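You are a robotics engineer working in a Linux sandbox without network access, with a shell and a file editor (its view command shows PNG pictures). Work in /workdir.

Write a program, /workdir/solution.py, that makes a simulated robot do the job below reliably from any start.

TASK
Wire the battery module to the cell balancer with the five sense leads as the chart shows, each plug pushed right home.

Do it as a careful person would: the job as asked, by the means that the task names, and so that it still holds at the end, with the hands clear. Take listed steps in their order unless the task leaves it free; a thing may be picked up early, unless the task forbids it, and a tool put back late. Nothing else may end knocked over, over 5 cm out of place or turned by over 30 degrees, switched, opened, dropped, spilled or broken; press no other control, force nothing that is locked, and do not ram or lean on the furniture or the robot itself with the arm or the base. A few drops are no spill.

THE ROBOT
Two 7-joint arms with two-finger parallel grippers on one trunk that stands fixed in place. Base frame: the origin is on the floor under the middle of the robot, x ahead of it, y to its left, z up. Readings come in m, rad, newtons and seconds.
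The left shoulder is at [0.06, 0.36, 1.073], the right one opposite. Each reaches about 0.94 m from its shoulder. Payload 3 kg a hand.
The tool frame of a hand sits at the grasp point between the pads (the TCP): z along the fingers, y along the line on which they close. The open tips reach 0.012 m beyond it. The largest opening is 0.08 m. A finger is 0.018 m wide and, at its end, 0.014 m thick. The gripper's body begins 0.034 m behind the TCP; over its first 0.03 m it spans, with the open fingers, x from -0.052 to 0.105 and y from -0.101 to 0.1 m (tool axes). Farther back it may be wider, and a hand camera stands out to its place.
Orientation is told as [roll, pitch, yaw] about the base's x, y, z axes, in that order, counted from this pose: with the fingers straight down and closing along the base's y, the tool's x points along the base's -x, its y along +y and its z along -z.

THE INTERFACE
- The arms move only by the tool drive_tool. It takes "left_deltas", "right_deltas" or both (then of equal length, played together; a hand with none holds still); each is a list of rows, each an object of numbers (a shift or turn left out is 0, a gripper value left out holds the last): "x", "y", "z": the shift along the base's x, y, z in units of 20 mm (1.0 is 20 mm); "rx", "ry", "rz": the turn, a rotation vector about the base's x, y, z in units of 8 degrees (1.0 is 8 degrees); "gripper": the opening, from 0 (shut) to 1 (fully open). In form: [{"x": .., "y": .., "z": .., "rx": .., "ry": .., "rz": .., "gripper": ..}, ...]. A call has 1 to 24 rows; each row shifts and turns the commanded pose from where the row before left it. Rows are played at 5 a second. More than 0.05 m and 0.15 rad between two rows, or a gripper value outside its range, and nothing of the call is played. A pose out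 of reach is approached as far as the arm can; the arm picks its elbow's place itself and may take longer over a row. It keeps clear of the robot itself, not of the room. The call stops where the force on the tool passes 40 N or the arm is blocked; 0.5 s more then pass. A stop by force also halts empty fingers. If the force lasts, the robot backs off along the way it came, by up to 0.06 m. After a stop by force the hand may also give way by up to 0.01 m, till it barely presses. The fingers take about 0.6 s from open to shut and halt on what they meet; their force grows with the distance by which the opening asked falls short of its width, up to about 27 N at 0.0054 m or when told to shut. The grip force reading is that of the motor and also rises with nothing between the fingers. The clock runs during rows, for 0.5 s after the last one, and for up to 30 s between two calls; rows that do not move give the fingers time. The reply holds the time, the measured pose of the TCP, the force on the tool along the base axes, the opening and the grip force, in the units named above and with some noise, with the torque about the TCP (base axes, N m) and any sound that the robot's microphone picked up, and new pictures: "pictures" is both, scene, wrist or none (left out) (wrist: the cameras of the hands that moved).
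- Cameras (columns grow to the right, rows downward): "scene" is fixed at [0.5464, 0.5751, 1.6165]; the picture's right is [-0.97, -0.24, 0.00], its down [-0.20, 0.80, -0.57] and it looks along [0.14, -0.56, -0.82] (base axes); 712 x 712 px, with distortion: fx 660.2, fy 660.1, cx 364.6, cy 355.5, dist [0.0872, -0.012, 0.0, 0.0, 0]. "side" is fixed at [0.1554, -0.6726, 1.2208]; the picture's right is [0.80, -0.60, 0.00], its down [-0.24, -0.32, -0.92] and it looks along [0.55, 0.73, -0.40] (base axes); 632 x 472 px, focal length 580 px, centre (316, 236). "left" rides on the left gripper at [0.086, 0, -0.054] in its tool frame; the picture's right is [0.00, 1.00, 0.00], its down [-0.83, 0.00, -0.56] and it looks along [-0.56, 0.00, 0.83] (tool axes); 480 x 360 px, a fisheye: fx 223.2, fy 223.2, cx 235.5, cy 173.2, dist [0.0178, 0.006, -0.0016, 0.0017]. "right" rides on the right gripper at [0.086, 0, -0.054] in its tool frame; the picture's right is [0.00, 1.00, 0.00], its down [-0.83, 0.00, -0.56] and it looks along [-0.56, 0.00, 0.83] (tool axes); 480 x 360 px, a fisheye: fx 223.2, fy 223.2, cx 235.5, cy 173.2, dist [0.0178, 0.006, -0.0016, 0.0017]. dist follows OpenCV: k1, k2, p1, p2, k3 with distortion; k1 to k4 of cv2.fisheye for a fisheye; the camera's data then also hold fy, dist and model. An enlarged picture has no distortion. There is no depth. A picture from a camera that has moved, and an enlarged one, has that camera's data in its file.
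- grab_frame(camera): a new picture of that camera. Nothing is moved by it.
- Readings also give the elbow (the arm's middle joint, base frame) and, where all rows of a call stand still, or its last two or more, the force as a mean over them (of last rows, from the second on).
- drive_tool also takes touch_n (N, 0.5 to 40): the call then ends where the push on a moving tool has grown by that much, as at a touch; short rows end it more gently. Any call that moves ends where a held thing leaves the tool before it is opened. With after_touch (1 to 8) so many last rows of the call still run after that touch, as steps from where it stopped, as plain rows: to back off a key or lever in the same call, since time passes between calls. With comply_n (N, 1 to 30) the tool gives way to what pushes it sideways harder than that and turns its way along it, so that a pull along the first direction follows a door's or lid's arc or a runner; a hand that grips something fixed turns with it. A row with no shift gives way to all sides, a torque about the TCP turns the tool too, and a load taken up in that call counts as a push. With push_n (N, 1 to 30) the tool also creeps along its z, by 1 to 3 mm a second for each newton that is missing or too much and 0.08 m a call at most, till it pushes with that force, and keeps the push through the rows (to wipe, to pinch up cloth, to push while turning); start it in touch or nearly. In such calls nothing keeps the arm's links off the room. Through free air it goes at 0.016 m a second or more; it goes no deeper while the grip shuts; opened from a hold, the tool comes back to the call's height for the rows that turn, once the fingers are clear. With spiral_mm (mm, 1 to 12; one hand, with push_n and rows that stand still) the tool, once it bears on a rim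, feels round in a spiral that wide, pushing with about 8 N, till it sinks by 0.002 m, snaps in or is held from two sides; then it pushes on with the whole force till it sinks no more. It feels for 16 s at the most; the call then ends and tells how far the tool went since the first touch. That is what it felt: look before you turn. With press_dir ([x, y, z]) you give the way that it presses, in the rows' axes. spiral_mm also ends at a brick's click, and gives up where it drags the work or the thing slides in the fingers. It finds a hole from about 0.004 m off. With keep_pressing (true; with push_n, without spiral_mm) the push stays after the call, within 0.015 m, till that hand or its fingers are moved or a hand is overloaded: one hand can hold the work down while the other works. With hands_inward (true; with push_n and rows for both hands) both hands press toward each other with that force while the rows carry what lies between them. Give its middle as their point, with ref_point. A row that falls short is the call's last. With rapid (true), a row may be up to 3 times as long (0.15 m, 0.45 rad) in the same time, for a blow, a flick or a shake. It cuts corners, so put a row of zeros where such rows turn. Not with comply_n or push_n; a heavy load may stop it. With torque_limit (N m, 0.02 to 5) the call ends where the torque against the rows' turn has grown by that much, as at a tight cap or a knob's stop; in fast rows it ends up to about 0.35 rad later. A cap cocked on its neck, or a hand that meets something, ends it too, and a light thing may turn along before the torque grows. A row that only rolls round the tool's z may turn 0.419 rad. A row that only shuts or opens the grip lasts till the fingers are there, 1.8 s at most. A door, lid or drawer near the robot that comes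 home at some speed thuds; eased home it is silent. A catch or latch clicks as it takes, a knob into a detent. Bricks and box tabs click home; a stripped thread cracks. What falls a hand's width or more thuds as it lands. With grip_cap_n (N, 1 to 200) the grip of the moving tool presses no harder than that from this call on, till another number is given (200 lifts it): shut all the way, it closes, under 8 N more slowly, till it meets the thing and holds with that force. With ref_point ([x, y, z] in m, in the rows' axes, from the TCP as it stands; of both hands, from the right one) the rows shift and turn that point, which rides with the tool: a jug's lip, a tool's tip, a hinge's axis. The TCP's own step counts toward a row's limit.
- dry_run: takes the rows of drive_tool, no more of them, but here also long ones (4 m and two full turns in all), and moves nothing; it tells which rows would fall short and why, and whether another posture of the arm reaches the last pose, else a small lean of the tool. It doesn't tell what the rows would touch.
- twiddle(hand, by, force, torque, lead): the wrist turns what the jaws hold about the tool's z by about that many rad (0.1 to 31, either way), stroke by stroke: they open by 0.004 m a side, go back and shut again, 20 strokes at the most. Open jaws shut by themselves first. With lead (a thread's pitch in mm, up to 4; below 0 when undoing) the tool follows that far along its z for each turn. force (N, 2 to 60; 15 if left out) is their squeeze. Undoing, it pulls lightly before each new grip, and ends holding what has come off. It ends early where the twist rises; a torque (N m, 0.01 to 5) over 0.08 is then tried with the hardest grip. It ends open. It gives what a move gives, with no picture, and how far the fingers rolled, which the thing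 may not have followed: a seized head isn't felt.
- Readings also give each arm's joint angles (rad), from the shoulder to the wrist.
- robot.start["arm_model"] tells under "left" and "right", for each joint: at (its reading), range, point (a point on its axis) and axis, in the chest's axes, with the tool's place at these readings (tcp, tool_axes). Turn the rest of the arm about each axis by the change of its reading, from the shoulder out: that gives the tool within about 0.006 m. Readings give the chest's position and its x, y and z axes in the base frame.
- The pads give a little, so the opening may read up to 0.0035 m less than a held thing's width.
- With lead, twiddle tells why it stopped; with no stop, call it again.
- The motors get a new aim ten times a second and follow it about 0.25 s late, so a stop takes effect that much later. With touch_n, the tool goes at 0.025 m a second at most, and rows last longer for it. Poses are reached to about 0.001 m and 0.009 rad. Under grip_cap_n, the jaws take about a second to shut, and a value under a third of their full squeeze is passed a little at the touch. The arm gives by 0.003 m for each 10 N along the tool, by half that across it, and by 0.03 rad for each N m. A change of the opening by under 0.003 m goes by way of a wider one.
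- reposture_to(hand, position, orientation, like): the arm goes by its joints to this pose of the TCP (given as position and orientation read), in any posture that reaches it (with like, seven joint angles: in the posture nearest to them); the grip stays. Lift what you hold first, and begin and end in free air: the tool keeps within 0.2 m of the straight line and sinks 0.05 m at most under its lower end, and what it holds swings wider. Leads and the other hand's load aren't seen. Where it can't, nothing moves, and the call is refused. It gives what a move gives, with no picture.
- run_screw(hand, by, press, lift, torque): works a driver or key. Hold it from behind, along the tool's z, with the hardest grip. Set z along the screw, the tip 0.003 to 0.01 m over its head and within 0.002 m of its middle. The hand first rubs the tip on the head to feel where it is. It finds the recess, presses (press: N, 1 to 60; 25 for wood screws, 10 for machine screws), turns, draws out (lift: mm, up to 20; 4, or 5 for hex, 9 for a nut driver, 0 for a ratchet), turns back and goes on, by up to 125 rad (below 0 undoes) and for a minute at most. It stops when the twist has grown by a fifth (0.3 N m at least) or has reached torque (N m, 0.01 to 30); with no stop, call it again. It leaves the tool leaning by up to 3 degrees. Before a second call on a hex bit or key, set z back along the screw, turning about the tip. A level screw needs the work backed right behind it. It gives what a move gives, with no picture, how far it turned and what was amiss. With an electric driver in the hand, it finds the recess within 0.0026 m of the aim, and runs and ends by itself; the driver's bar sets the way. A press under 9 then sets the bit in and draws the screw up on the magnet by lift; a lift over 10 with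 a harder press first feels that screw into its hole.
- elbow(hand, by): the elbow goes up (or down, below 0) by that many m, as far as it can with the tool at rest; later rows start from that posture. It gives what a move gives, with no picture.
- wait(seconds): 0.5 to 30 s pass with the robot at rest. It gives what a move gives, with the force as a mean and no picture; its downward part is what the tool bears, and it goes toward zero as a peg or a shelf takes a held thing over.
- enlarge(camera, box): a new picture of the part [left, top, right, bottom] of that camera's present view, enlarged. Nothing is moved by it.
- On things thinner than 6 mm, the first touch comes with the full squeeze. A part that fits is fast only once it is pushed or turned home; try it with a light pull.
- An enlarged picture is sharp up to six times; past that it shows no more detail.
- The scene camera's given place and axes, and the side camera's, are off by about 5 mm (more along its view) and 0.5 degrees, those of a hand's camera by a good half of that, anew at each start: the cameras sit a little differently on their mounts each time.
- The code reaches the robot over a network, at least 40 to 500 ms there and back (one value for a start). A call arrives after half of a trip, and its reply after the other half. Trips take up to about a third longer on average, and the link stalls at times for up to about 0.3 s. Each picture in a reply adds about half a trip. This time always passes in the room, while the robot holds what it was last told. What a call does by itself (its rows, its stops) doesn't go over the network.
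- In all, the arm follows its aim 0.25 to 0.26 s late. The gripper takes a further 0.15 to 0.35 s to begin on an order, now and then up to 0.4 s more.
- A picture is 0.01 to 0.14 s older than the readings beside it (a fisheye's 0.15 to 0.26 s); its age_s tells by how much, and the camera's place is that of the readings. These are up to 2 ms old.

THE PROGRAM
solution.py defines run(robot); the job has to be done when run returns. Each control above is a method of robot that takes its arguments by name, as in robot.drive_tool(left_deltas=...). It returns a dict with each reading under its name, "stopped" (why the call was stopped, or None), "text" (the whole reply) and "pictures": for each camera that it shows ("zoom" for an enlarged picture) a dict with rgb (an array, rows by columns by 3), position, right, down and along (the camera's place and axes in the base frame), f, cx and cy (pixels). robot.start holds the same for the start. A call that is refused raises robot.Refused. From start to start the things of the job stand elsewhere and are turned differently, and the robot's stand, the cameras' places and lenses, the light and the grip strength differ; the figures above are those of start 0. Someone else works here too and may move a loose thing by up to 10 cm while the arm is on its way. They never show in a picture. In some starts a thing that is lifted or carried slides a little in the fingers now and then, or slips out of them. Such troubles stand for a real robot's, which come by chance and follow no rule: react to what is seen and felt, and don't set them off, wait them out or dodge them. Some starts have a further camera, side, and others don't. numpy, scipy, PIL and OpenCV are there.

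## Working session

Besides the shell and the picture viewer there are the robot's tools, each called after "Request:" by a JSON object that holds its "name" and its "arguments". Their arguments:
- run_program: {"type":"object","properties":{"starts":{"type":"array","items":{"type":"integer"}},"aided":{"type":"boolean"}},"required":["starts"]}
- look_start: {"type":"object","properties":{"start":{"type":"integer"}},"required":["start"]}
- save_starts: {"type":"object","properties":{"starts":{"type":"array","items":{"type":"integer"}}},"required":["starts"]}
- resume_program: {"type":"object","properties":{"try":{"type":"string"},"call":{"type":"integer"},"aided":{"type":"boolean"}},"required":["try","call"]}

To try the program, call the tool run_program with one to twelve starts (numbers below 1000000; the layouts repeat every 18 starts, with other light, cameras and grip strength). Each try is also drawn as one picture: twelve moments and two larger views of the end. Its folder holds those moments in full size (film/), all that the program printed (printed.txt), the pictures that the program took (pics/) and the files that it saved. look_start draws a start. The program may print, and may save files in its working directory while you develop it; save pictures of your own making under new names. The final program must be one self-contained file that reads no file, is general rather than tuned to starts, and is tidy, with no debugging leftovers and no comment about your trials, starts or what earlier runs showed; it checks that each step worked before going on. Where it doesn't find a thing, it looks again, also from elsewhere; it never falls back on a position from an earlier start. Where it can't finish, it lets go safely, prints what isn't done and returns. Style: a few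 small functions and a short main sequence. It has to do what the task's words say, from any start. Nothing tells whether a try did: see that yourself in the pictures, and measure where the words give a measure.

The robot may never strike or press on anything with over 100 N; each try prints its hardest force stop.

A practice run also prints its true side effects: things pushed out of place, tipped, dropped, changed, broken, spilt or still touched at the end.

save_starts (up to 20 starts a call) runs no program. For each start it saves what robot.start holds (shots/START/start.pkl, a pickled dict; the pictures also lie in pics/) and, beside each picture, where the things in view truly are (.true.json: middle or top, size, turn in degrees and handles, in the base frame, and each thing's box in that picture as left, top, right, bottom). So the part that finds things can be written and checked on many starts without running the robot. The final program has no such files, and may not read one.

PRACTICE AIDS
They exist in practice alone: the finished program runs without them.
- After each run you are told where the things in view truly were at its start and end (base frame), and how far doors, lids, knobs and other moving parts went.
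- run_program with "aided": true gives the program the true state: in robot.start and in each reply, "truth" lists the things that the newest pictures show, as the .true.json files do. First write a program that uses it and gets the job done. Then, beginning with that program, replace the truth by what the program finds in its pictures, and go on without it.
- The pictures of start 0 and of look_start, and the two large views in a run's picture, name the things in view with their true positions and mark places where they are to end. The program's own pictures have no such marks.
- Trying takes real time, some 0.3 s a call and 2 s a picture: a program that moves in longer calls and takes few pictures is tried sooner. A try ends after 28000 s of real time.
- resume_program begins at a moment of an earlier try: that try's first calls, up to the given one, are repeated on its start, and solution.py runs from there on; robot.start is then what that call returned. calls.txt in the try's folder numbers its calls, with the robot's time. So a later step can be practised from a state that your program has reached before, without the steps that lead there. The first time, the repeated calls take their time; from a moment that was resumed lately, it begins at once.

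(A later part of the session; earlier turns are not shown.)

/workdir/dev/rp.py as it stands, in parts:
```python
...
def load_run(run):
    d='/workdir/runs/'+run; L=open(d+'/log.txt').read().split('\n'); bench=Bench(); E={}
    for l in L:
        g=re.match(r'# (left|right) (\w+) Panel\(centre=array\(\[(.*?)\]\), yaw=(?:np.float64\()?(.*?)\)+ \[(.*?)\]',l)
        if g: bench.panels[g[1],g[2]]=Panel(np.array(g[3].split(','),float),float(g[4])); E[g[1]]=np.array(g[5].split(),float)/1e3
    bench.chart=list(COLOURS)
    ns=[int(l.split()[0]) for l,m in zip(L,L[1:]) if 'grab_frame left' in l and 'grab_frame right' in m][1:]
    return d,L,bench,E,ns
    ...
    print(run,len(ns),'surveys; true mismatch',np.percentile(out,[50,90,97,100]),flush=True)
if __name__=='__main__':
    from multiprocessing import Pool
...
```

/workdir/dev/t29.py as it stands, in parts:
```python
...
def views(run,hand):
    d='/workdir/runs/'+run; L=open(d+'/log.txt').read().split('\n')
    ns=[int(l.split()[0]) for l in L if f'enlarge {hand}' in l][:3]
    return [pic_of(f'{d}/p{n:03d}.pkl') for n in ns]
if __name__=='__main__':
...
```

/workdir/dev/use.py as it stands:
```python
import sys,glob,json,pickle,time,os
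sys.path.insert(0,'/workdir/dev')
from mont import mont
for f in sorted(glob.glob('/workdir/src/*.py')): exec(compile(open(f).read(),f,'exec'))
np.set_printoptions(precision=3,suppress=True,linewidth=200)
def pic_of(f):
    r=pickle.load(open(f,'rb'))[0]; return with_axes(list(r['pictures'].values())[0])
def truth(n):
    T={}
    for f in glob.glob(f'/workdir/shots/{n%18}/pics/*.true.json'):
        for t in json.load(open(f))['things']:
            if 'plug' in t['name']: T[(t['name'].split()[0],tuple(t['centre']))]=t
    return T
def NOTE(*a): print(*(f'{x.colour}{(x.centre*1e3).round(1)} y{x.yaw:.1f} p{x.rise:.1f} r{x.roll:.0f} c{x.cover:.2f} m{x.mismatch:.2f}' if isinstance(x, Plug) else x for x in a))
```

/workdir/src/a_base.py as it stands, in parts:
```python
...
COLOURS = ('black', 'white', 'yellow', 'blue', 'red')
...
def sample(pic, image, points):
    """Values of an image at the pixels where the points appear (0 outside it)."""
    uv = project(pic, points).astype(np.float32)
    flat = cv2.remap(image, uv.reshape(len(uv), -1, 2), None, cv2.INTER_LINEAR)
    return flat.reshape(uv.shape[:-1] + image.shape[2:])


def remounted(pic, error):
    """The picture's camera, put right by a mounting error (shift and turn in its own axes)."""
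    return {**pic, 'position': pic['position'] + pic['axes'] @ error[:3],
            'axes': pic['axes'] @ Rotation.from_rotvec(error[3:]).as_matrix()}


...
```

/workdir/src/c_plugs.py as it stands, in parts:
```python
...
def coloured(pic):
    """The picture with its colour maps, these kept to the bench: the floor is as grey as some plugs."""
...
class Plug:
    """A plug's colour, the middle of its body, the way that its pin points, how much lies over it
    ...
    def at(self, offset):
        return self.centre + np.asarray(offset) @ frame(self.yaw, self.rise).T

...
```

View /workdir/view/a.png

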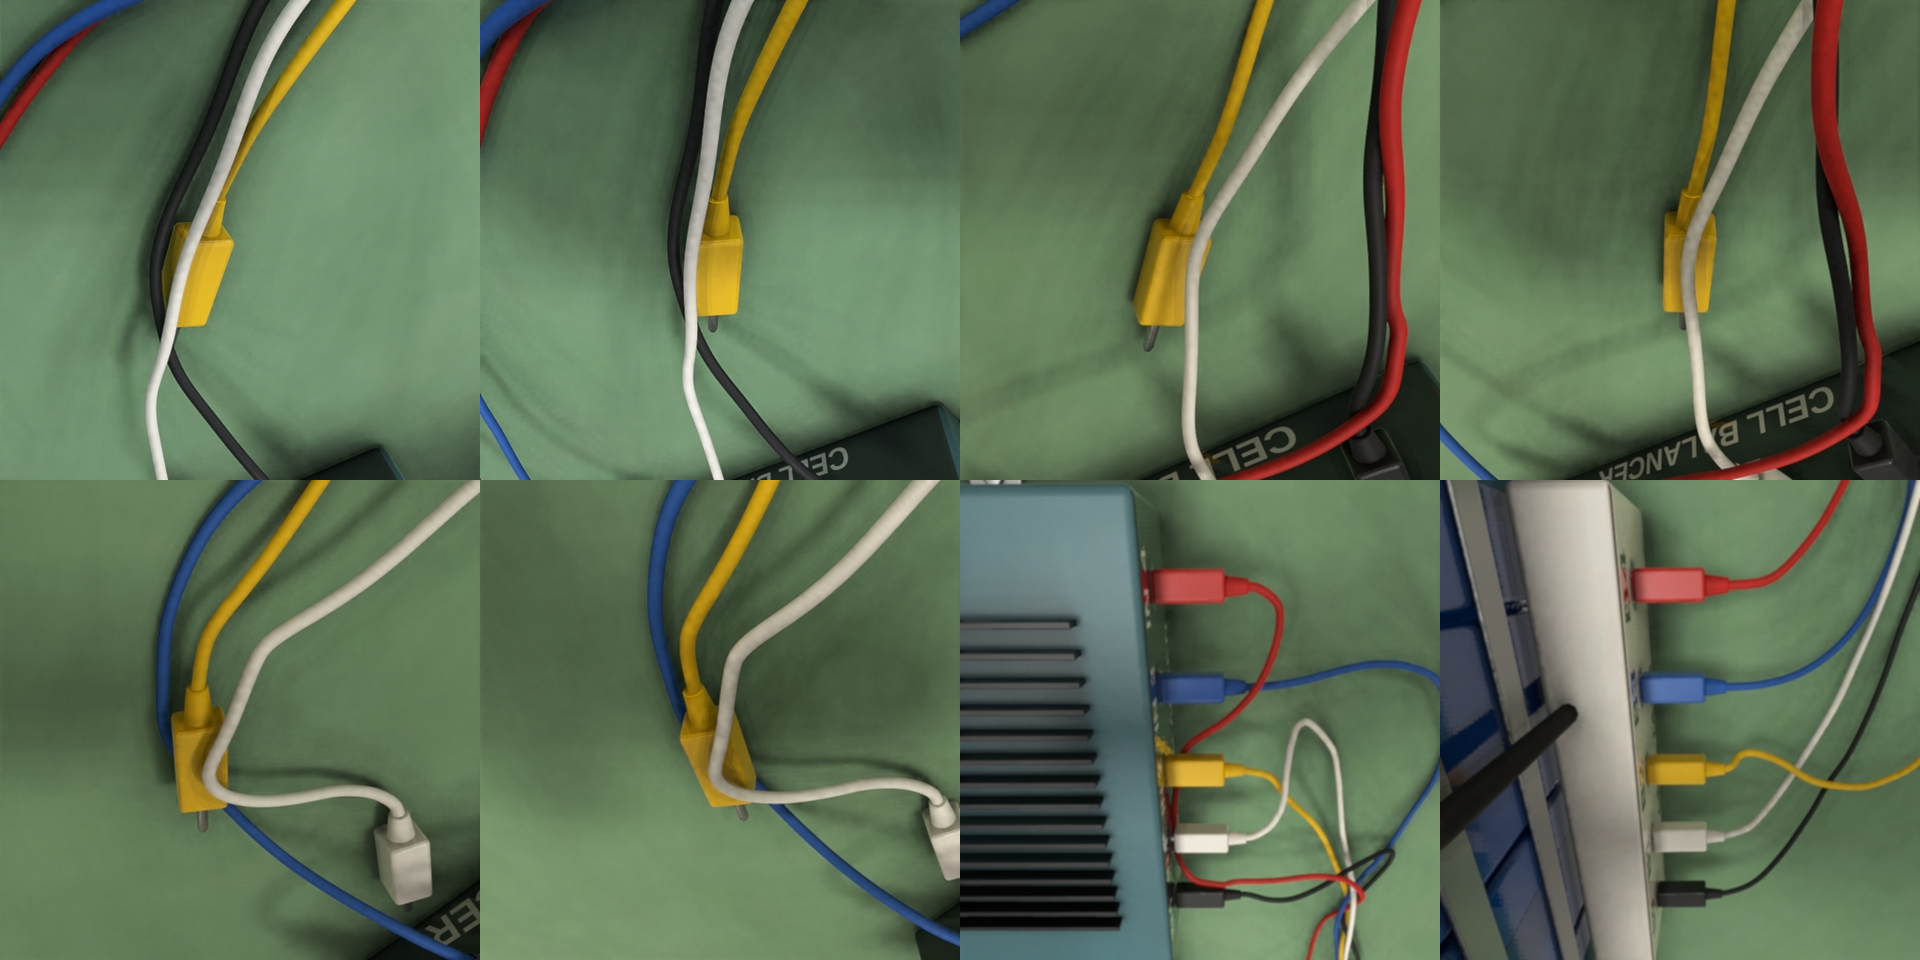

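```bash
cd /workdir && cat > dev/t42.py <<'E'
"""leads in the way of the fingers, over all logged picks"""
from rp import *
def picks(run):
    d,L,bench,E,ns=load_run(run)
    L=[l.replace('np.float64','').replace('array','') for l in L]
    for i,l in enumerate(L):
        if l.startswith('# guess'):
            ens=[m.split() for m in L[max(0,i-8):i] if ' enlarge ' in m][-2:]
            if len(ens)<2: continue
            def plug(t):
                g=re.search(r'(\w+)\[(.*?)\] y(\S+) p(\S+) r(\S+) c(\S+) m(\S+)',t)
                return g and Plug(g[1],np.array(g[2].split(),float)/1e3,*map(float,g.groups()[2:]))
            guess,seen=plug(l),plug(L[i-1])
            j=next((k for k in range(i,len(L)) if L[k].startswith('# ends') or L[k].startswith('# gaps')),len(L))
            F=[np.linalg.norm(ast.literal_eval(re.search(r'F (\[.*?\])',m)[1])) for m in L[i:j] if ' F [' in m and ' drive ' in m and int(m.split()[4]) not in (1,8)]
            tr=[m[10:40] for m in L[i:j] if 'TROUBLE' in m]+['POP' for m in L[i:j] if 'heard: pop' in m]+['MISS' for m in L[i:j] if m.startswith('# depth') and 'False' in m]
            hand=ens[0][2]
            yield d,[int(e[0]) for e in ens],hand,E[hand],guess,seen,max(F or [0]),tr,sum(m.startswith('# depth') and 'True' in m for m in L[:i])
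def crossing(pics,plug):
    cells=plug.at(np.mgrid[-0.02:0.0111:0.001,-0.012:0.0121:0.001,0.007:0.045:0.001].reshape(3,32,-1).transpose(1,2,0))
    return {c:float((np.min([sample(p,p['maps'][c],cells) for p in pics],0)>0.6).sum()) for c in COLOURS if c!=plug.colour}
def one(run):
    out=[]
    for d,ns,hand,e,guess,seen,F,tr,home in picks(run):
        pics=[coloured(remounted(pic_of(f'{d}/p{n:03d}.pkl'),e)) for n in ns]
        p=seen or guess
        out.append((run,ns,p.colour,crossing(pics,p),p.cover if seen else -1,guess.cover,F,tr,home))
    return out
if __name__=='__main__':
    from multiprocessing import Pool
    cv2.setNumThreads(1)
    res=sum(Pool(2).map(one,sys.argv[1:],1),[])
    pickle.dump(res,open('/tmp/cross.pkl','wb'))
    print(len(res))
    for r in sorted(res,key=lambda r:-max(r[3].values())):
        c=max(r[3],key=r[3].get)
        if r[3][c]>15 or r[6]>6 or r[7] or r[4]>0.04: print(r[0][1:3],r[0][9:],r[1],r[2],'<',c,int(r[3][c]),'cov',r[4],r[5],'F',round(r[6]),'home',r[8],*r[7])
E
cd dev && time python3 t42.py $(ls ../runs | grep "^01[579]")
```

```text
428
15 96 [257, 259] red < black 12029 cov 0.02 0.02 F 1 home 7
15 87 [111, 113] yellow < white 8163 cov 0.0 0.0 F 1 home 0 the plug is not in the fingers
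15 96 [169, 171] red < black 6393 cov 0.15 0.01 F 1 home 4 the plug is no longer where it
15 86 [20, 22] red < yellow 3470 cov 0.0 0.0 F 2 home 0
17 95 [302, 304] black < white 3438 cov -1 0.31 F 2 home 9 the plug is no longer where it
17 100 [52, 54] black < white 3405 cov 0.01 0.0 F 2 home 0
17 91 [297, 299] black < yellow 3238 cov 0.38 0.45 F 1 home 6 a lead lies over the plug
19 100 [53, 55] black < white 3209 cov 0.0 0.0 F 1 home 0
15 87 [85, 87] black < white 3196 cov 0.13 0.02 F 2 home 0 a lead lies over the plug
17 95 [291, 293] black < white 3013 cov -1 0.25 F 1 home 9 the plug is no longer where it
15 98 [44, 46] red < black 2967 cov 0.0 0.0 F 1 home 0
15 87 [280, 282] yellow < white 2962 cov 0.0 0.0 F 1 home 5
15 86 [35, 37] black < white 2874 cov 0.0 0.0 F 1 home 0
17 91 [315, 317] yellow < white 2651 cov -1 0.07 F 1 home 6 the plug is no longer where it
19 100 [379, 381] yellow < black 2615 cov 0.09 0.09 F 30 home 11 the right hand did not reach i
19 100 [370, 372] yellow < black 2284 cov 0.1 0.09 F 1 home 11 a lead lies over the plug
17 91 [278, 280] yellow < white 2271 cov -1 0.06 F 1 home 6 the plug is no longer where it
17 112 [104, 106] blue < white 2160 cov 0.0 0.0 F 2 home 0
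17 91 [330, 332] black < white 2136 cov 0.37 0.45 F 1 home 6 the plug is not in the fingers
19 91 [595, 597] yellow < white 2049 cov 0.02 0.01 F 13 home 13 MISS
17 100 [339, 341] yellow < white 2025 cov 0.0 0.0 F 3 home 7
17 95 [331, 333] black < white 2007 cov 0.0 0.0 F 2 home 9
17 95 [36, 38] yellow < black 1865 cov 0.0 0.0 F 1 home 0
15 85 [161, 163] black < white 1801 cov 0.0 0.0 F 1 home 2
15 84 [273, 275] black < red 1746 cov 0.18 0.23 F 2 home 9
19 91 [207, 209] black < yellow 1722 cov 0.16 0.01 F 2 home 6 a lead lies over the plug
19 91 [218, 220] black < yellow 1694 cov 0.15 0.01 F 1 home 6
19 91 [29, 31] red < yellow 1675 cov 0.0 0.0 F 2 home 0
17 91 [394, 396] black < yellow 1588 cov 0.25 0.0 F 10 home 6 POP
17 105 [58, 60] yellow < white 1547 cov 0.0 0.0 F 1 home 0
15 92 [156, 158] yellow < black 1546 cov 0.0 0.0 F 3 home 3 MISS
17 91 [29, 31] red < yellow 1504 cov 0.0 0.0 F 1 home 0
15 98 [163, 165] yellow < blue 1494 cov 0.09 0.0 F 1 home 2
19 91 [523, 525] yellow < white 1445 cov 0.0 0.0 F 15 home 13 the right hand did not reach i POP MISS MISS
17 112 [168, 170] white < blue 1411 cov 0.11 0.04 F 1 home 3 a lead lies over the plug
17 112 [177, 179] white < blue 1382 cov 0.11 0.03 F 1 home 3
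17 100 [412, 414] white < black 1313 cov 0.0 0.0 F 15 home 10 the left hand did not reach it
15 98 [153, 155] yellow < blue 1308 cov 0.08 0.0 F 1 home 2 a lead lies over the plug
17 100 [265, 267] black < white 1295 cov 0.11 0.0 F 1 home 7 a lead lies over the plug
17 112 [20, 22] red < yellow 1229 cov 0.0 0.01 F 1 home 0
17 112 [326, 328] black < white 1229 cov 0.0 0.0 F 1 home 8
19 91 [514, 516] yellow < white 1197 cov -1 0.0 F 1 home 13 the plug is no longer where it
19 91 [577, 579] yellow < white 1172 cov -1 0.01 F 1 home 13 the plug is no longer where it
19 110 [378, 380] yellow < white 1151 cov -1 0.0 F 1 home 11 the plug is no longer where it
19 110 [405, 407] yellow < white 1144 cov -1 0.0 F 0 home 11 the plug is no longer where it
19 91 [295, 297] black < red 1113 cov 0.17 0.24 F 5 home 9
15 96 [61, 63] yellow < black 1086 cov 0.0 0.0 F 1 home 0
19 110 [562, 564] white < red 1076 cov 0.06 0.1 F 1 home 14 a lead lies over the plug
15 84 [213, 215] black < yellow 1056 cov 0.08 0.06 F 1 home 7 a lead lies over the plug
19 110 [571, 573] white < red 1050 cov 0.23 0.09 F 15 home 14 the left hand did not reach it the left hand did not reach it
17 91 [354, 356] red < blue 1034 cov 0.13 0.26 F 1 home 6 a lead lies over the plug
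17 99 [36, 38] yellow < black 968 cov 0.0 0.0 F 1 home 0
19 110 [423, 425] yellow < white 934 cov -1 0.0 F 1 home 11 the plug is no longer where it
19 110 [396, 398] yellow < white 932 cov -1 0.0 F 1 home 11 the plug is no longer where it
19 110 [369, 371] yellow < white 898 cov -1 0.0 F 1 home 11 the plug is no longer where it
19 100 [20, 22] yellow < black 894 cov 0.0 0.0 F 1 home 0
15 86 [250, 252] yellow < red 893 cov 0.1 0.05 F 5 home 9
15 85 [237, 239] white < blue 862 cov 0.0 0.0 F 2 home 4
17 95 [280, 282] black < white 858 cov -1 0.3 F 1 home 9 the plug is no longer where it
17 103 [193, 195] black < white 838 cov 0.0 0.0 F 1 home 5
19 110 [414, 416] yellow < white 829 cov -1 0.0 F 1 home 11 the plug is no longer where it
15 87 [20, 22] red < yellow 822 cov 0.0 0.0 F 1 home 0 the plug is not in the fingers
19 110 [360, 362] yellow < white 806 cov -1 0.0 F 1 home 11 the plug is no longer where it
19 110 [387, 389] yellow < white 778 cov -1 0.0 F 2 home 11 the plug is no longer where it
15 84 [255, 257] yellow < blue 774 cov 0.2 0.05 F 2 home 8
17 100 [301, 303] black < white 744 cov 0.0 0.0 F 9 home 7 the plug did not go home MISS MISS
17 99 [264, 266] yellow < red 711 cov 0.04 0.04 F 3 home 9
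15 94 [20, 22] red < yellow 686 cov 0.0 0.01 F 1 home 0
19 110 [627, 629] red < yellow 683 cov 0.0 0.0 F 1 home 15
15 94 [257, 259] white < red 666 cov 0.12 0.18 F 1 home 6 a lead lies over the plug
15 89 [44, 46] yellow < black 659 cov 0.0 0.0 F 1 home 0
15 94 [113, 115] blue < white 655 cov 0.0 0.0 F 2 home 0
17 100 [195, 197] red < black 632 cov 0.04 0.01 F 16 home 5 the left hand did not reach it
17 99 [159, 161] red < white 580 cov 0.0 0.0 F 2 home 3
17 105 [20, 22] red < yellow 573 cov 0.0 0.0 F 1 home 0
17 103 [270, 272] blue < black 570 cov 0.0 0.0 F 2 home 8
17 91 [132, 134] yellow < black 525 cov -1 0.0 F 1 home 1 the plug is no longer where it
15 96 [28, 30] red < yellow 483 cov 0.0 0.0 F 1 home 0
17 100 [20, 22] yellow < black 443 cov 0.0 0.0 F 1 home 0
17 95 [313, 315] black < yellow 392 cov 0.11 0.27 F 1 home 9
15 94 [347, 349] white < red 344 cov 0.08 0.17 F 2 home 9 MISS
17 97 [28, 30] red < yellow 343 cov 0.0 0.0 F 1 home 0
17 91 [477, 479] red < yellow 331 cov 0.07 0.09 F 1 home 9
17 112 [36, 38] yellow < black 319 cov 0.0 0.0 F 2 home 0
17 97 [203, 205] black < white 319 cov 0.0 0.0 F 2 home 7
17 97 [221, 223] black < blue 311 cov 0.04 0.0 F 1 home 7 the plug is not in the fingers
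17 97 [278, 280] black < blue 286 cov 0.03 0.0 F 1 home 9
17 95 [123, 125] yellow < white 284 cov 0.0 0.0 F 3 home 2
19 91 [436, 438] white < yellow 281 cov 0.0 0.0 F 1 home 11
17 100 [289, 291] white < yellow 249 cov 0.0 0.0 F 1 home 7 the plug is not in the fingers
15 85 [281, 283] blue < black 239 cov 0.0 0.0 F 2 home 6 the plug is not in the fingers
17 105 [219, 221] black < yellow 217 cov 0.0 0.02 F 1 home 6 the plug did not go home MISS MISS
15 88 [52, 54] yellow < black 210 cov 0.0 0.0 F 1 home 0
17 100 [432, 434] white < black 199 cov 0.0 0.01 F 2 home 10
17 91 [459, 461] yellow < black 190 cov 0.0 0.0 F 2 home 8
15 98 [219, 221] yellow < black 176 cov 0.0 0.0 F 2 home 4
15 87 [124, 126] black < red 172 cov 0.0 0.03 F 1 home 0
15 98 [128, 130] blue < black 167 cov 0.0 0.0 F 2 home 1
15 89 [113, 115] red < blue 148 cov 0.0 0.0 F 2 home 1 MISS
19 110 [59, 61] yellow < black 133 cov 0.0 0.0 F 1 home 0
17 112 [374, 376] black < white 131 cov 0.0 0.0 F 8 home 9 the plug is not in the fingers
15 84 [116, 118] blue < white 124 cov 0.0 0.01 F 1 home 2
19 91 [96, 98] red < black 107 cov 0.0 0.0 F 1 home 0
15 96 [133, 135] blue < black 104 cov 0.0 0.0 F 3 home 2
17 93 [126, 128] blue < white 103 cov 0.0 0.0 F 3 home 3
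17 95 [224, 226] yellow < red 100 cov 0.0 0.0 F 2 home 6
19 100 [125, 127] blue < white 100 cov 0.0 0.0 F 2 home 1
17 99 [126, 128] yellow < white 99 cov 0.0 0.0 F 2 home 2 the plug is not in the fingers
15 86 [124, 126] blue < black 94 cov 0.0 0.0 F 3 home 2
15 84 [100, 102] yellow < black 92 cov 0.0 0.0 F 1 home 2 the plug is not in the fingers
17 100 [247, 249] white < yellow 90 cov 0.04 0.0 F 1 home 7 something lies under the finge
15 94 [36, 38] yellow < black 89 cov 0.0 0.0 F 1 home 0
15 88 [105, 107] red < white 86 cov 0.0 0.0 F 2 home 2
15 86 [107, 109] yellow < black 85 cov 0.0 0.0 F 1 home 2 the plug is not in the fingers
15 92 [44, 46] yellow < black 77 cov 0.0 0.0 F 1 home 0
19 110 [478, 480] yellow < white 72 cov 0.0 0.01 F 1 home 12
15 87 [140, 142] red < black 71 cov 0.0 0.0 F 5 home 0 the plug is not in the fingers MISS MISS MISS
17 99 [87, 89] blue < black 71 cov 0.0 0.0 F 1 home 0
19 110 [147, 149] yellow < red 71 cov 0.0 0.0 F 1 home 3
19 91 [62, 64] black < white 69 cov 0.0 0.0 F 1 home 0
17 105 [134, 136] yellow < black 68 cov 0.0 0.0 F 2 home 2
17 110 [104, 106] red < white 67 cov 0.0 0.0 F 2 home 1
19 110 [92, 94] red < white 67 cov 0.0 0.0 F 1 home 0
15 88 [141, 143] blue < red 62 cov 0.0 0.0 F 2 home 4
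15 96 [291, 293] black < red 61 cov 0.0 0.0 F 2 home 8
17 105 [336, 338] black < red 59 cov 0.0 0.0 F 2 home 9
17 95 [53, 55] yellow < black 54 cov 0.0 0.0 F 1 home 0
15 94 [207, 209] red < black 52 cov 0.0 0.0 F 2 home 4
17 93 [72, 74] red < black 47 cov 0.0 0.0 F 1 home 0
15 89 [134, 136] blue < black 46 cov 0.0 0.0 F 1 home 2
17 110 [28, 30] red < white 46 cov 0.0 0.0 F 1 home 0
17 100 [86, 88] blue < white 45 cov 0.0 0.0 F 3 home 0
15 85 [65, 67] red < yellow 43 cov 0.0 0.0 F 2 home 0
15 89 [151, 153] yellow < white 43 cov 0.0 0.0 F 2 home 3
15 92 [104, 106] red < white 43 cov 0.0 0.0 F 1 home 1
15 86 [70, 72] red < black 42 cov 0.0 0.0 F 1 home 0
17 90 [85, 87] red < black 42 cov 0.0 0.0 F 1 home 0
17 110 [45, 47] yellow < black 40 cov 0.0 0.0 F 1 home 0
19 91 [46, 48] yellow < black 36 cov 0.0 0.0 F 2 home 0
17 105 [309, 311] black < red 35 cov 0.0 0.0 F 2 home 9 the plug did not go home MISS MISS
17 90 [20, 22] red < white 34 cov 0.0 0.0 F 2 home 0
17 97 [64, 66] red < white 34 cov 0.0 0.0 F 3 home 0
17 91 [440, 442] black < red 33 cov 0.0 0.01 F 3 home 7
15 96 [183, 185] black < white 32 cov 0.0 0.0 F 3 home 4
19 100 [283, 285] red < black 31 cov 0.0 0.02 F 1 home 9
17 103 [55, 57] red < yellow 29 cov 0.0 0.0 F 1 home 0
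17 100 [279, 281] yellow < black 28 cov 0.0 0.0 F 1 home 7 there is no room for the hand 
17 91 [46, 48] yellow < black 28 cov 0.0 0.0 F 1 home 0
15 85 [134, 136] yellow < black 25 cov 0.0 0.0 F 2 home 1
15 87 [243, 245] black < yellow 25 cov 0.0 0.01 F 2 home 3
17 91 [62, 64] black < white 24 cov 0.0 0.0 F 2 home 0
19 110 [166, 168] black < white 24 cov 0.0 0.0 F 2 home 4
15 98 [104, 106] red < white 23 cov 0.0 0.0 F 2 home 0
15 88 [87, 89] yellow < black 22 cov 0.0 0.0 F 3 home 1
17 95 [159, 161] black < white 21 cov 0.0 0.0 F 9 home 4
19 110 [28, 30] red < white 20 cov 0.0 0.0 F 2 home 0
17 100 [122, 124] black < blue 19 cov 0.0 0.01 F 2 home 2
15 94 [141, 143] black < white 18 cov 0.0 0.0 F 1 home 1
15 96 [116, 118] white < black 18 cov 0.0 0.01 F 3 home 1
15 98 [238, 240] white < black 18 cov 0.0 0.0 F 1 home 5
15 98 [60, 62] black < white 17 cov 0.0 0.0 F 1 home 0
17 100 [357, 359] white < black 17 cov 0.0 0.0 F 2 home 8
17 110 [176, 178] yellow < black 17 cov 0.0 0.0 F 2 home 5
15 87 [48, 50] yellow < white 14 cov 0.0 0.0 F 2 home 0 the plug is not in the fingers
15 89 [92, 94] yellow < red 7 cov 0.0 0.0 F 1 home 0 MISS
15 87 [423, 425] black < white 4 cov 0.0 0.0 F 1 home 9 the plug is not in the fingers
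15 87 [313, 315] yellow < black 3 cov 0.0 0.0 F 8 home 6 MISS
15 89 [226, 228] black < blue 3 cov 0.04 0.0 F 2 home 7 MISS
15 94 [179, 181] black < yellow 1 cov 0.0 0.03 F 5 home 3 MISS MISS
15 87 [353, 355] black < white 0 cov 0.0 0.0 F 9 home 8 the plug did not go home MISS MISS MISS MISS
15 87 [411, 413] black < white 0 cov 0.0 0.0 F 1 home 9 the plug is not in the fingers
15 87 [435, 437] black < white 0 cov 0.0 0.0 F 2 home 9 the plug did not go home MISS MISS
15 89 [202, 204] blue < black 0 cov 0.0 0.0 F 1 home 6 MISS
15 89 [268, 270] red < black 0 cov 0.0 0.0 F 2 home 9 MISS
15 92 [272, 274] blue < black 0 cov 0.0 0.0 F 1 home 8 MISS
17 105 [195, 197] yellow < black 0 cov 0.0 0.0 F 2 home 5 MISS
17 97 [118, 120] yellow < black 0 cov 0.0 0.0 F 2 home 3 MISS
19 110 [586, 588] white < black 0 cov 0.0 0.0 F 15 home 14 POP
19 91 [625, 627] white < black 0 cov 0.0 0.0 F 13 home 14 the plug did not go home MISS MISS
real	0m32.512s
user	0m57.247s
sys	0m1.850s
```

```bash
cd /workdir && ls && wc -l src/*.py && cat mk.sh && cat src/a_base.py src/b_sockets.py
```

```text
dev
mk.sh
pics
runs
shots
solution.py
src
src_v2
src_v3
start0
view
  244 src/a_base.py
   74 src/b_sockets.py
  231 src/c_plugs.py
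  228 src/d_plan.py
  366 src/e_act.py
 1143 total
#!/bin/bash
cd /workdir; cat src/*.py dev/devwrap.py dev/tail.py $1 > solution.py; python3 -c "import ast;ast.parse(open('solution.py').read())"
"""Wire the battery module to the cell balancer with the five sense leads.

A hand's place is written [x, y, z, yaw, tilt], angles in degrees. At yaw 0 the hand faces along +x
with its camera behind it; tilt swings the fingers from straight down toward the way it faces.
"""
import re
from collections import Counter
from contextlib import suppress
from dataclasses import dataclass, field, replace
from functools import lru_cache
from itertools import product

import cv2
import numpy as np
from scipy import ndimage, optimize
from scipy.spatial.transform import Rotation

COLOURS = ('black', 'white', 'yellow', 'blue', 'red')
HANDS = ('left', 'right')
SIDE = {'left': 1, 'right': -1}
OTHER = {'left': 'right', 'right': 'left'}
SERVES = {'left': 'module', 'right': 'balancer'}
SERVED_BY = {device: hand for hand, device in SERVES.items()}
LABEL = {'module': 'B', 'balancer': 'IN '}
UP = np.array([0.0, 0.0, 1.0])
DOWN = np.diag([-1.0, 1.0, -1.0])
CUBE = np.array([[x, y, z] for x in (-.5, .5) for y in (-.5, .5) for z in (-.5, .5)])

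# Sizes of the parts (m)
PITCH, RING, SOCKET_HEIGHT = 0.040, 0.009, 0.050
BODY = np.array([0.030, 0.012, 0.014])     # a plug's body: length, width, height
PIN, ROUND, LEAD = 0.014, 0.0015, 0.545
SLEEVE = np.array([[x, r * np.cos(a), r * np.sin(a)] for x, r in ((-0.015, 0.0026), (-0.024, 0.0013))
                   for a in np.arange(6) * np.pi / 3])
MAT = np.array([0.78, 1.0, 0.77])          # the bench mat's colour in neutral light
SHAPES = {                                 # boxes round each device, from its middle socket (x leads into it)
    'module': [((0, -0.11, -0.05), (0.03, 0.11, 0.035)), ((0.03, -0.157, -0.05), (0.21, 0.157, 0.18)),
               ((0.02, -0.16, -0.05), (0.21, 0.16, -0.04)), ((0.09, -0.19, -0.05), (0.15, 0.19, -0.045))],
    'balancer': [((0, -0.11, -0.05), (0.14, 0.11, 0.035)), ((0.02, -0.08, 0), (0.14, 0.08, 0.05)),
                 ((0.04, -0.135, -0.05), (0.1, 0.135, -0.045))]}

# The grasp
TILT = 18.0
BEHIND = 0.005                             # the TCP takes the body this far behind its middle
TIP_GAP = 0.0045                           # fingertips stop above leads that lie on the bench
OPENING = 0.022
STRAIGHT, ASKEW = 0.0145, 0.042            # the most that the opening reads with a plug held so
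TWISTS = (0, 15, -15, 28, -28)             # the shutting fingers turn a plug straight by this much
PLUGGING = [(twist, TILT, -BEHIND) for twist in TWISTS]
CARRYING = PLUGGING + [(turn + twist, tilt, shift) for twist in TWISTS for shift in (0.004, 0.011)
                       for turn, tilt in ((0, 0), (0, -20), (0, -32), (180, 18), (180, 27), (0, -42))]
CARRYING += [(turn + twist, tilt, shift) for tilt in (18, 26) for twist in (52, -52, 62, -62)    # by two corners
             for turn, shift in ((0, -0.004), (180, 0.004))]

# The robot. A view is a hand's place from a middle socket: back, outward, up, yaw outward, tilt.
PANEL_VIEWS = ((0.1, 0.07, 0.095, -35, 18), (0.1, -0.035, 0.095, 25, 18), (0.09, 0.03, 0.19, 0, -3))
LOOKOUTS = ((0.18, 0.1, 0.14, 0, 10), (0.08, 0.02, 0.2, 0, -14), (0.15, 0.24, 0.15, -25, 0))
SHOULDER = np.array([0.06, 0.36, 1.073])
HAND_BOXES = [((-0.028, -0.101, -0.11), (0.028, 0.101, -0.034)), ((-0.052, -0.02, -0.08), (-0.028, 0.02, -0.04)),
              ((0.03, -0.014, -0.068), (0.1, 0.014, -0.04)), ((-0.05, -0.05, -0.22), (0.05, 0.05, -0.11))]


class Trouble(Exception):
    """A step that did not work."""


def heading(yaw):
    return np.array([np.cos(np.radians(yaw)), np.sin(np.radians(yaw)), 0.0])


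def frame(yaw, rise=0.0):
    """Axes (as columns) of a thing that points along yaw, its nose raised by rise."""
    (c, s, _), (level, up, _) = heading(yaw), heading(rise)
    return np.array([[c * level, -s, -c * up], [s * level, c, -s * up], [up, 0, level]])


def wrap(angle):
    return (angle + 180) % 360 - 180


@dataclass
class Solid:
    """An upright box between two corners, which are given from an origin and along a yaw."""
    origin: np.ndarray
    yaw: float
    low: tuple
    high: tuple

    def local(self, points):
        return (points - self.origin) @ frame(self.yaw)

    def distance(self, points):
        beyond = np.maximum(self.low - self.local(points), self.local(points) - self.high)
        return np.linalg.norm(beyond.clip(0), axis=-1) + beyond.max(-1).clip(max=0)

    def hides(self, eye, points, pad=0.003):
        eye, rays = self.local(eye), self.local(points) - self.local(eye) + 1e-12
        near, far = (np.subtract(self.low, pad) - eye) / rays, (np.add(self.high, pad) - eye) / rays
        return np.minimum(near, far).max(-1).clip(0) < np.maximum(near, far).min(-1).clip(max=1)


# ---------------------------------------------------------------- cameras

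def project(pic, points):
    """Pixels at which points of the base frame appear."""
    x, y, z = np.moveaxis((points - pic['position']) @ pic['axes'], -1, 0)
    if pic.get('model') == 'fisheye':
        r = np.hypot(x, y) + 1e-12
        t = np.arctan2(r, z)
        scale = t * np.polyval([*pic['dist'][::-1], 1], t * t) / r
    else:
        scale = 1 / np.maximum(z, 1e-3)
    return np.stack([pic['cx'] + pic['f'] * x * scale, pic['cy'] + pic.get('fy', pic['f']) * y * scale], -1)


def sample(pic, image, points):
    """Values of an image at the pixels where the points appear (0 outside it)."""
    uv = project(pic, points).astype(np.float32)
    flat = cv2.remap(image, uv.reshape(len(uv), -1, 2), None, cv2.INTER_LINEAR)
    return flat.reshape(uv.shape[:-1] + image.shape[2:])


def remounted(pic, error):
    """The picture's camera, put right by a mounting error (shift and turn in its own axes)."""
    return {**pic, 'position': pic['position'] + pic['axes'] @ error[:3],
            'axes': pic['axes'] @ Rotation.from_rotvec(error[3:]).as_matrix()}


def with_axes(pic):
    return {**pic, 'axes': np.column_stack([pic['right'], pic['down'], pic['along']])}


# ---------------------------------------------------------------- the robot

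class Rig:
    """The robot, its newest readings and what is known of its hand cameras."""

    def __init__(self, robot):
        self.robot, self.now, self.sounds = robot, robot.start, set()
        self.error = {hand: np.zeros(6) for hand in HANDS}
        self.aim = {hand: self.pose(hand) for hand in HANDS}
        self.mount = {}
        for hand in HANDS:
            pic, (position, axes) = with_axes(robot.start['pictures'][hand]), self.pose(hand)
            self.mount[hand] = {**pic, 'position': (pic['position'] - position) @ axes, 'axes': axes.T @ pic['axes']}

    def pose(self, hand):
        turn = Rotation.from_euler('xyz', self.now[hand + '_orientation']).as_matrix()
        return np.array(self.now[hand + '_position']), turn @ DOWN

    def place(self, hand):
        position, axes = self.pose(hand)
        yaw, _, pitch = Rotation.from_matrix(axes @ DOWN).as_euler('ZXY', degrees=True)
        return np.array([*position, yaw, -pitch])

    def width(self, hand):
        return self.now[hand + '_gripper_width']

    def holds_plug(self, hand, widest=STRAIGHT):
        return self.now[hand + '_gripper_force'] > 12 and 0.009 < self.width(hand) < widest

    def heard(self, sound):
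        """Whether there was such a sound since this was last asked."""
        heard, self.sounds = sound in self.sounds, self.sounds - {sound}
        return heard

    def drive(self, rows, **options):
        self.now = self.robot.drive_tool(**{hand + '_deltas': r for hand, r in rows.items()}, **options)
        self.sounds.update(*(re.findall('[a-z]+', line) for line in re.findall('heard:(.*)', self.now['text'])))
        if self.now['stopped'] or 'push_n' in options:
            self.aim.update({hand: self.pose(hand) for hand in rows})
        return self.now['stopped']

    def rows(self, hand, route, step):
        """Rows that take the hand from where it is through the places of the route."""
        (position, axes), start, rows = self.aim[hand], self.place(hand), []
        for goal in np.array(route, float):
            way = goal - start
            if rows and not way.any():
                continue
            count = int(np.ceil(max(np.linalg.norm(way[:3]) / step, np.linalg.norm(way[3:]) / 8.2, 1)))
            for at in np.linspace(start, goal, count + 1)[1:]:
                new = frame(*at[3:]) @ DOWN
                shift, turn = at[:3] - position, Rotation.from_matrix(new @ axes.T).as_rotvec(degrees=True)
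                parts = int(max(np.linalg.norm(shift) / 0.0495, np.linalg.norm(turn) / 8.55)) + 1
                row = np.r_[shift / 0.02, turn / 8] / parts
                rows += [dict(zip(('x', 'y', 'z', 'rx', 'ry', 'rz'), row.tolist())) for _ in range(parts)]
                position, axes = at[:3], new
            start = goal
        self.aim[hand] = position, axes
        return rows

    def move(self, routes, opening=None, step=0.045, rest=0, **options):
        """Play a route for each hand named, then rest for some rows. Returns why it stopped, or None."""
        rows = {hand: self.rows(hand, route, step) for hand, route in routes.items()}
        count = max(map(len, rows.values())) + rest
        for own in rows.values():
            own += [{} for _ in range(count - len(own))]
            if opening is not None:
                own[0]['gripper'] = opening / 0.08
        for first in range(0, count, 24):
            stopped = self.drive({hand: own[first:first + 24] for hand, own in rows.items()}, **options)
            if stopped:
                return stopped
        for hand in routes:
            if np.linalg.norm(self.aim[hand][0] - self.pose(hand)[0]) > 0.004:
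                self.aim[hand] = self.pose(hand)
        return None

    def go(self, hand, *route, **options):
        """Move one hand through free air and make sure that it got there."""
        stopped = self.move({hand: route}, **options)
        miss = self.place(hand) - route[-1]
        if stopped or np.linalg.norm(miss[:3]) > 0.015 or max(abs(wrap(miss[3:]))) > 4:
            raise Trouble(f'the {hand} hand did not reach its place ({stopped})')

    def settle(self, hand, place):
        """Close what is left of the way to a place."""
        for _ in range(2):
            miss = self.place(hand) - place
            if np.linalg.norm(miss[:3]) > 0.0012 or max(abs(wrap(miss[3:]))) > 1:
                self.aim[hand] = self.pose(hand)
                self.go(hand, place, rest=1)

    def grip(self, hand, opening, **options):
        self.drive({hand: [{'gripper': opening / 0.08}]}, **options)

    def look(self, hand, points=None, margin=0.0):
        """A picture by the hand's camera; with points, one enlarged round them by a margin (m)."""
        if points is None:
            pic = self.robot.grab_frame(camera=hand)['pictures'][hand]
        else:
            (position, axes), mount = self.pose(hand), self.mount[hand]
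            camera = remounted({**mount, 'position': position + axes @ mount['position'],
                                'axes': axes @ mount['axes']}, self.error[hand])
            uv = project(camera, np.reshape(points, (-1, 3)))
            pad = margin * camera['f'] / np.linalg.norm(np.reshape(points, (-1, 3))[0] - camera['position'])
            size = np.array(mount['rgb'].shape[1::-1])
            low = np.clip(uv.min(0) - pad, 0, size - 40)
            high = np.clip(uv.max(0) + pad, low + 40, size)
            pic = self.robot.enlarge(camera=hand, box=[int(v) for v in (*low, *high)])['pictures']['zoom']
        return remounted(with_axes(pic), self.error[hand])


# ---------------------------------------------------------------- sockets

@dataclass
class Panel:
    """A row of five sockets; number 0 is the leftmost. Its yaw points into the panel."""
    centre: np.ndarray
    yaw: float

    def socket(self, number):
        return self.centre + (2 - number) * PITCH * heading(self.yaw + 90)

    @property
    def sockets(self):
        return np.array([self.socket(number) for number in range(5)])


def ring_image(pic, device):
    """Brightness, signed so that the rings stand out: dark on the module, light on the balancer."""
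    return (-1 if device == 'module' else 1) * np.log(pic['rgb'].astype(np.float32).mean(2) + 10)


def find_panel(pic, device, height=0.79, step=0.002):
    """The rough place of a row of five rings ahead of the camera, or None."""
    xs = pic['position'][0] + np.arange(0.12, 0.48, step)
    ys = pic['position'][1] + np.arange(-0.35, 0.35, step)
    grid = np.stack(np.meshgrid(xs, ys, [height], indexing='ij'), -1)[:, :, 0]
    image = ring_image(pic, device)
    spokes = [np.array([0, np.cos(a), np.sin(a)]) * RING for a in np.arange(8) * np.pi / 4]
    contrast = [sample(pic, image, grid + 0.6 * s) - sample(pic, image, grid + 1.5 * s) for s in spokes]
    contrast = np.sort(contrast, 0)[:4].mean(0)
    best = (0.2, None)
    for yaw in range(-16, 17, 2):
        five = np.array([ndimage.shift(contrast, heading(yaw + 90)[:2] * k * PITCH / step, order=1)
                         for k in range(-2, 3)])
        score = (five.min(0) + five.mean(0)) / 2
        i, j = np.unravel_index(score.argmax(), score.shape)
        if score[i, j] > best[0]:
            best = (score[i, j], Panel(grid[i, j], yaw))
    return best[1]


def ring_pixels(pic, device, panel, step=0.00012):
    """The pixels of the five rings' middles, each sought near where the panel puts it."""
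    span, inner = np.arange(-170, 171) * step, np.arange(-92, 93) * step
    radius = np.hypot(*np.meshgrid(inner, inner)) - RING
    template = (-radius * np.exp(-(radius / 0.0008) ** 2 / 2)).astype(np.float32)
    across, image, found = heading(panel.yaw + 90), ring_image(pic, device), []
    for socket in panel.sockets:
        grid = socket + span[:, None, None] * UP + span[None, :, None] * across
        match = cv2.matchTemplate(sample(pic, image, grid), template, cv2.TM_CCOEFF)
        found.append(grid[92:-92, 92:-92][np.unravel_index(match.argmax(), match.shape)])
    return project(pic, np.array(found))


def fit_panel(pics, device, panel):
    """The panel and the camera's mounting error that explain all views, and what is left over (pixels).

    The arm is allowed a slight error of its own in each view.
    """
    def cameras(v):
        return [remounted(pic, v[4:10] + own) for pic, own in zip(pics, v[10:].reshape(-1, 6))]

    def misses(v):
        return np.ravel([project(pic, Panel(v[:3], v[3]).sockets) - uv for pic, uv in zip(cameras(v), seen)])

    spread = np.r_[0.002, 0.002, 0.003, [0.004] * 3, np.tile(np.repeat([0.0003, 0.0008], 3), len(pics))]
    v = np.r_[panel.centre, panel.yaw, 0 * spread]
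    for _ in range(2):
        seen = [ring_pixels(pic, device, Panel(v[:3], v[3])) for pic in cameras(v)]
        v = optimize.least_squares(lambda v: np.r_[np.arcsinh(misses(v) / 0.1), v[4:] / spread], v,
                                   x_scale=np.r_[[0.001] * 3, 1, spread]).x
    return Panel(v[:3], v[3]), v[4:10], np.median(abs(misses(v)))
```

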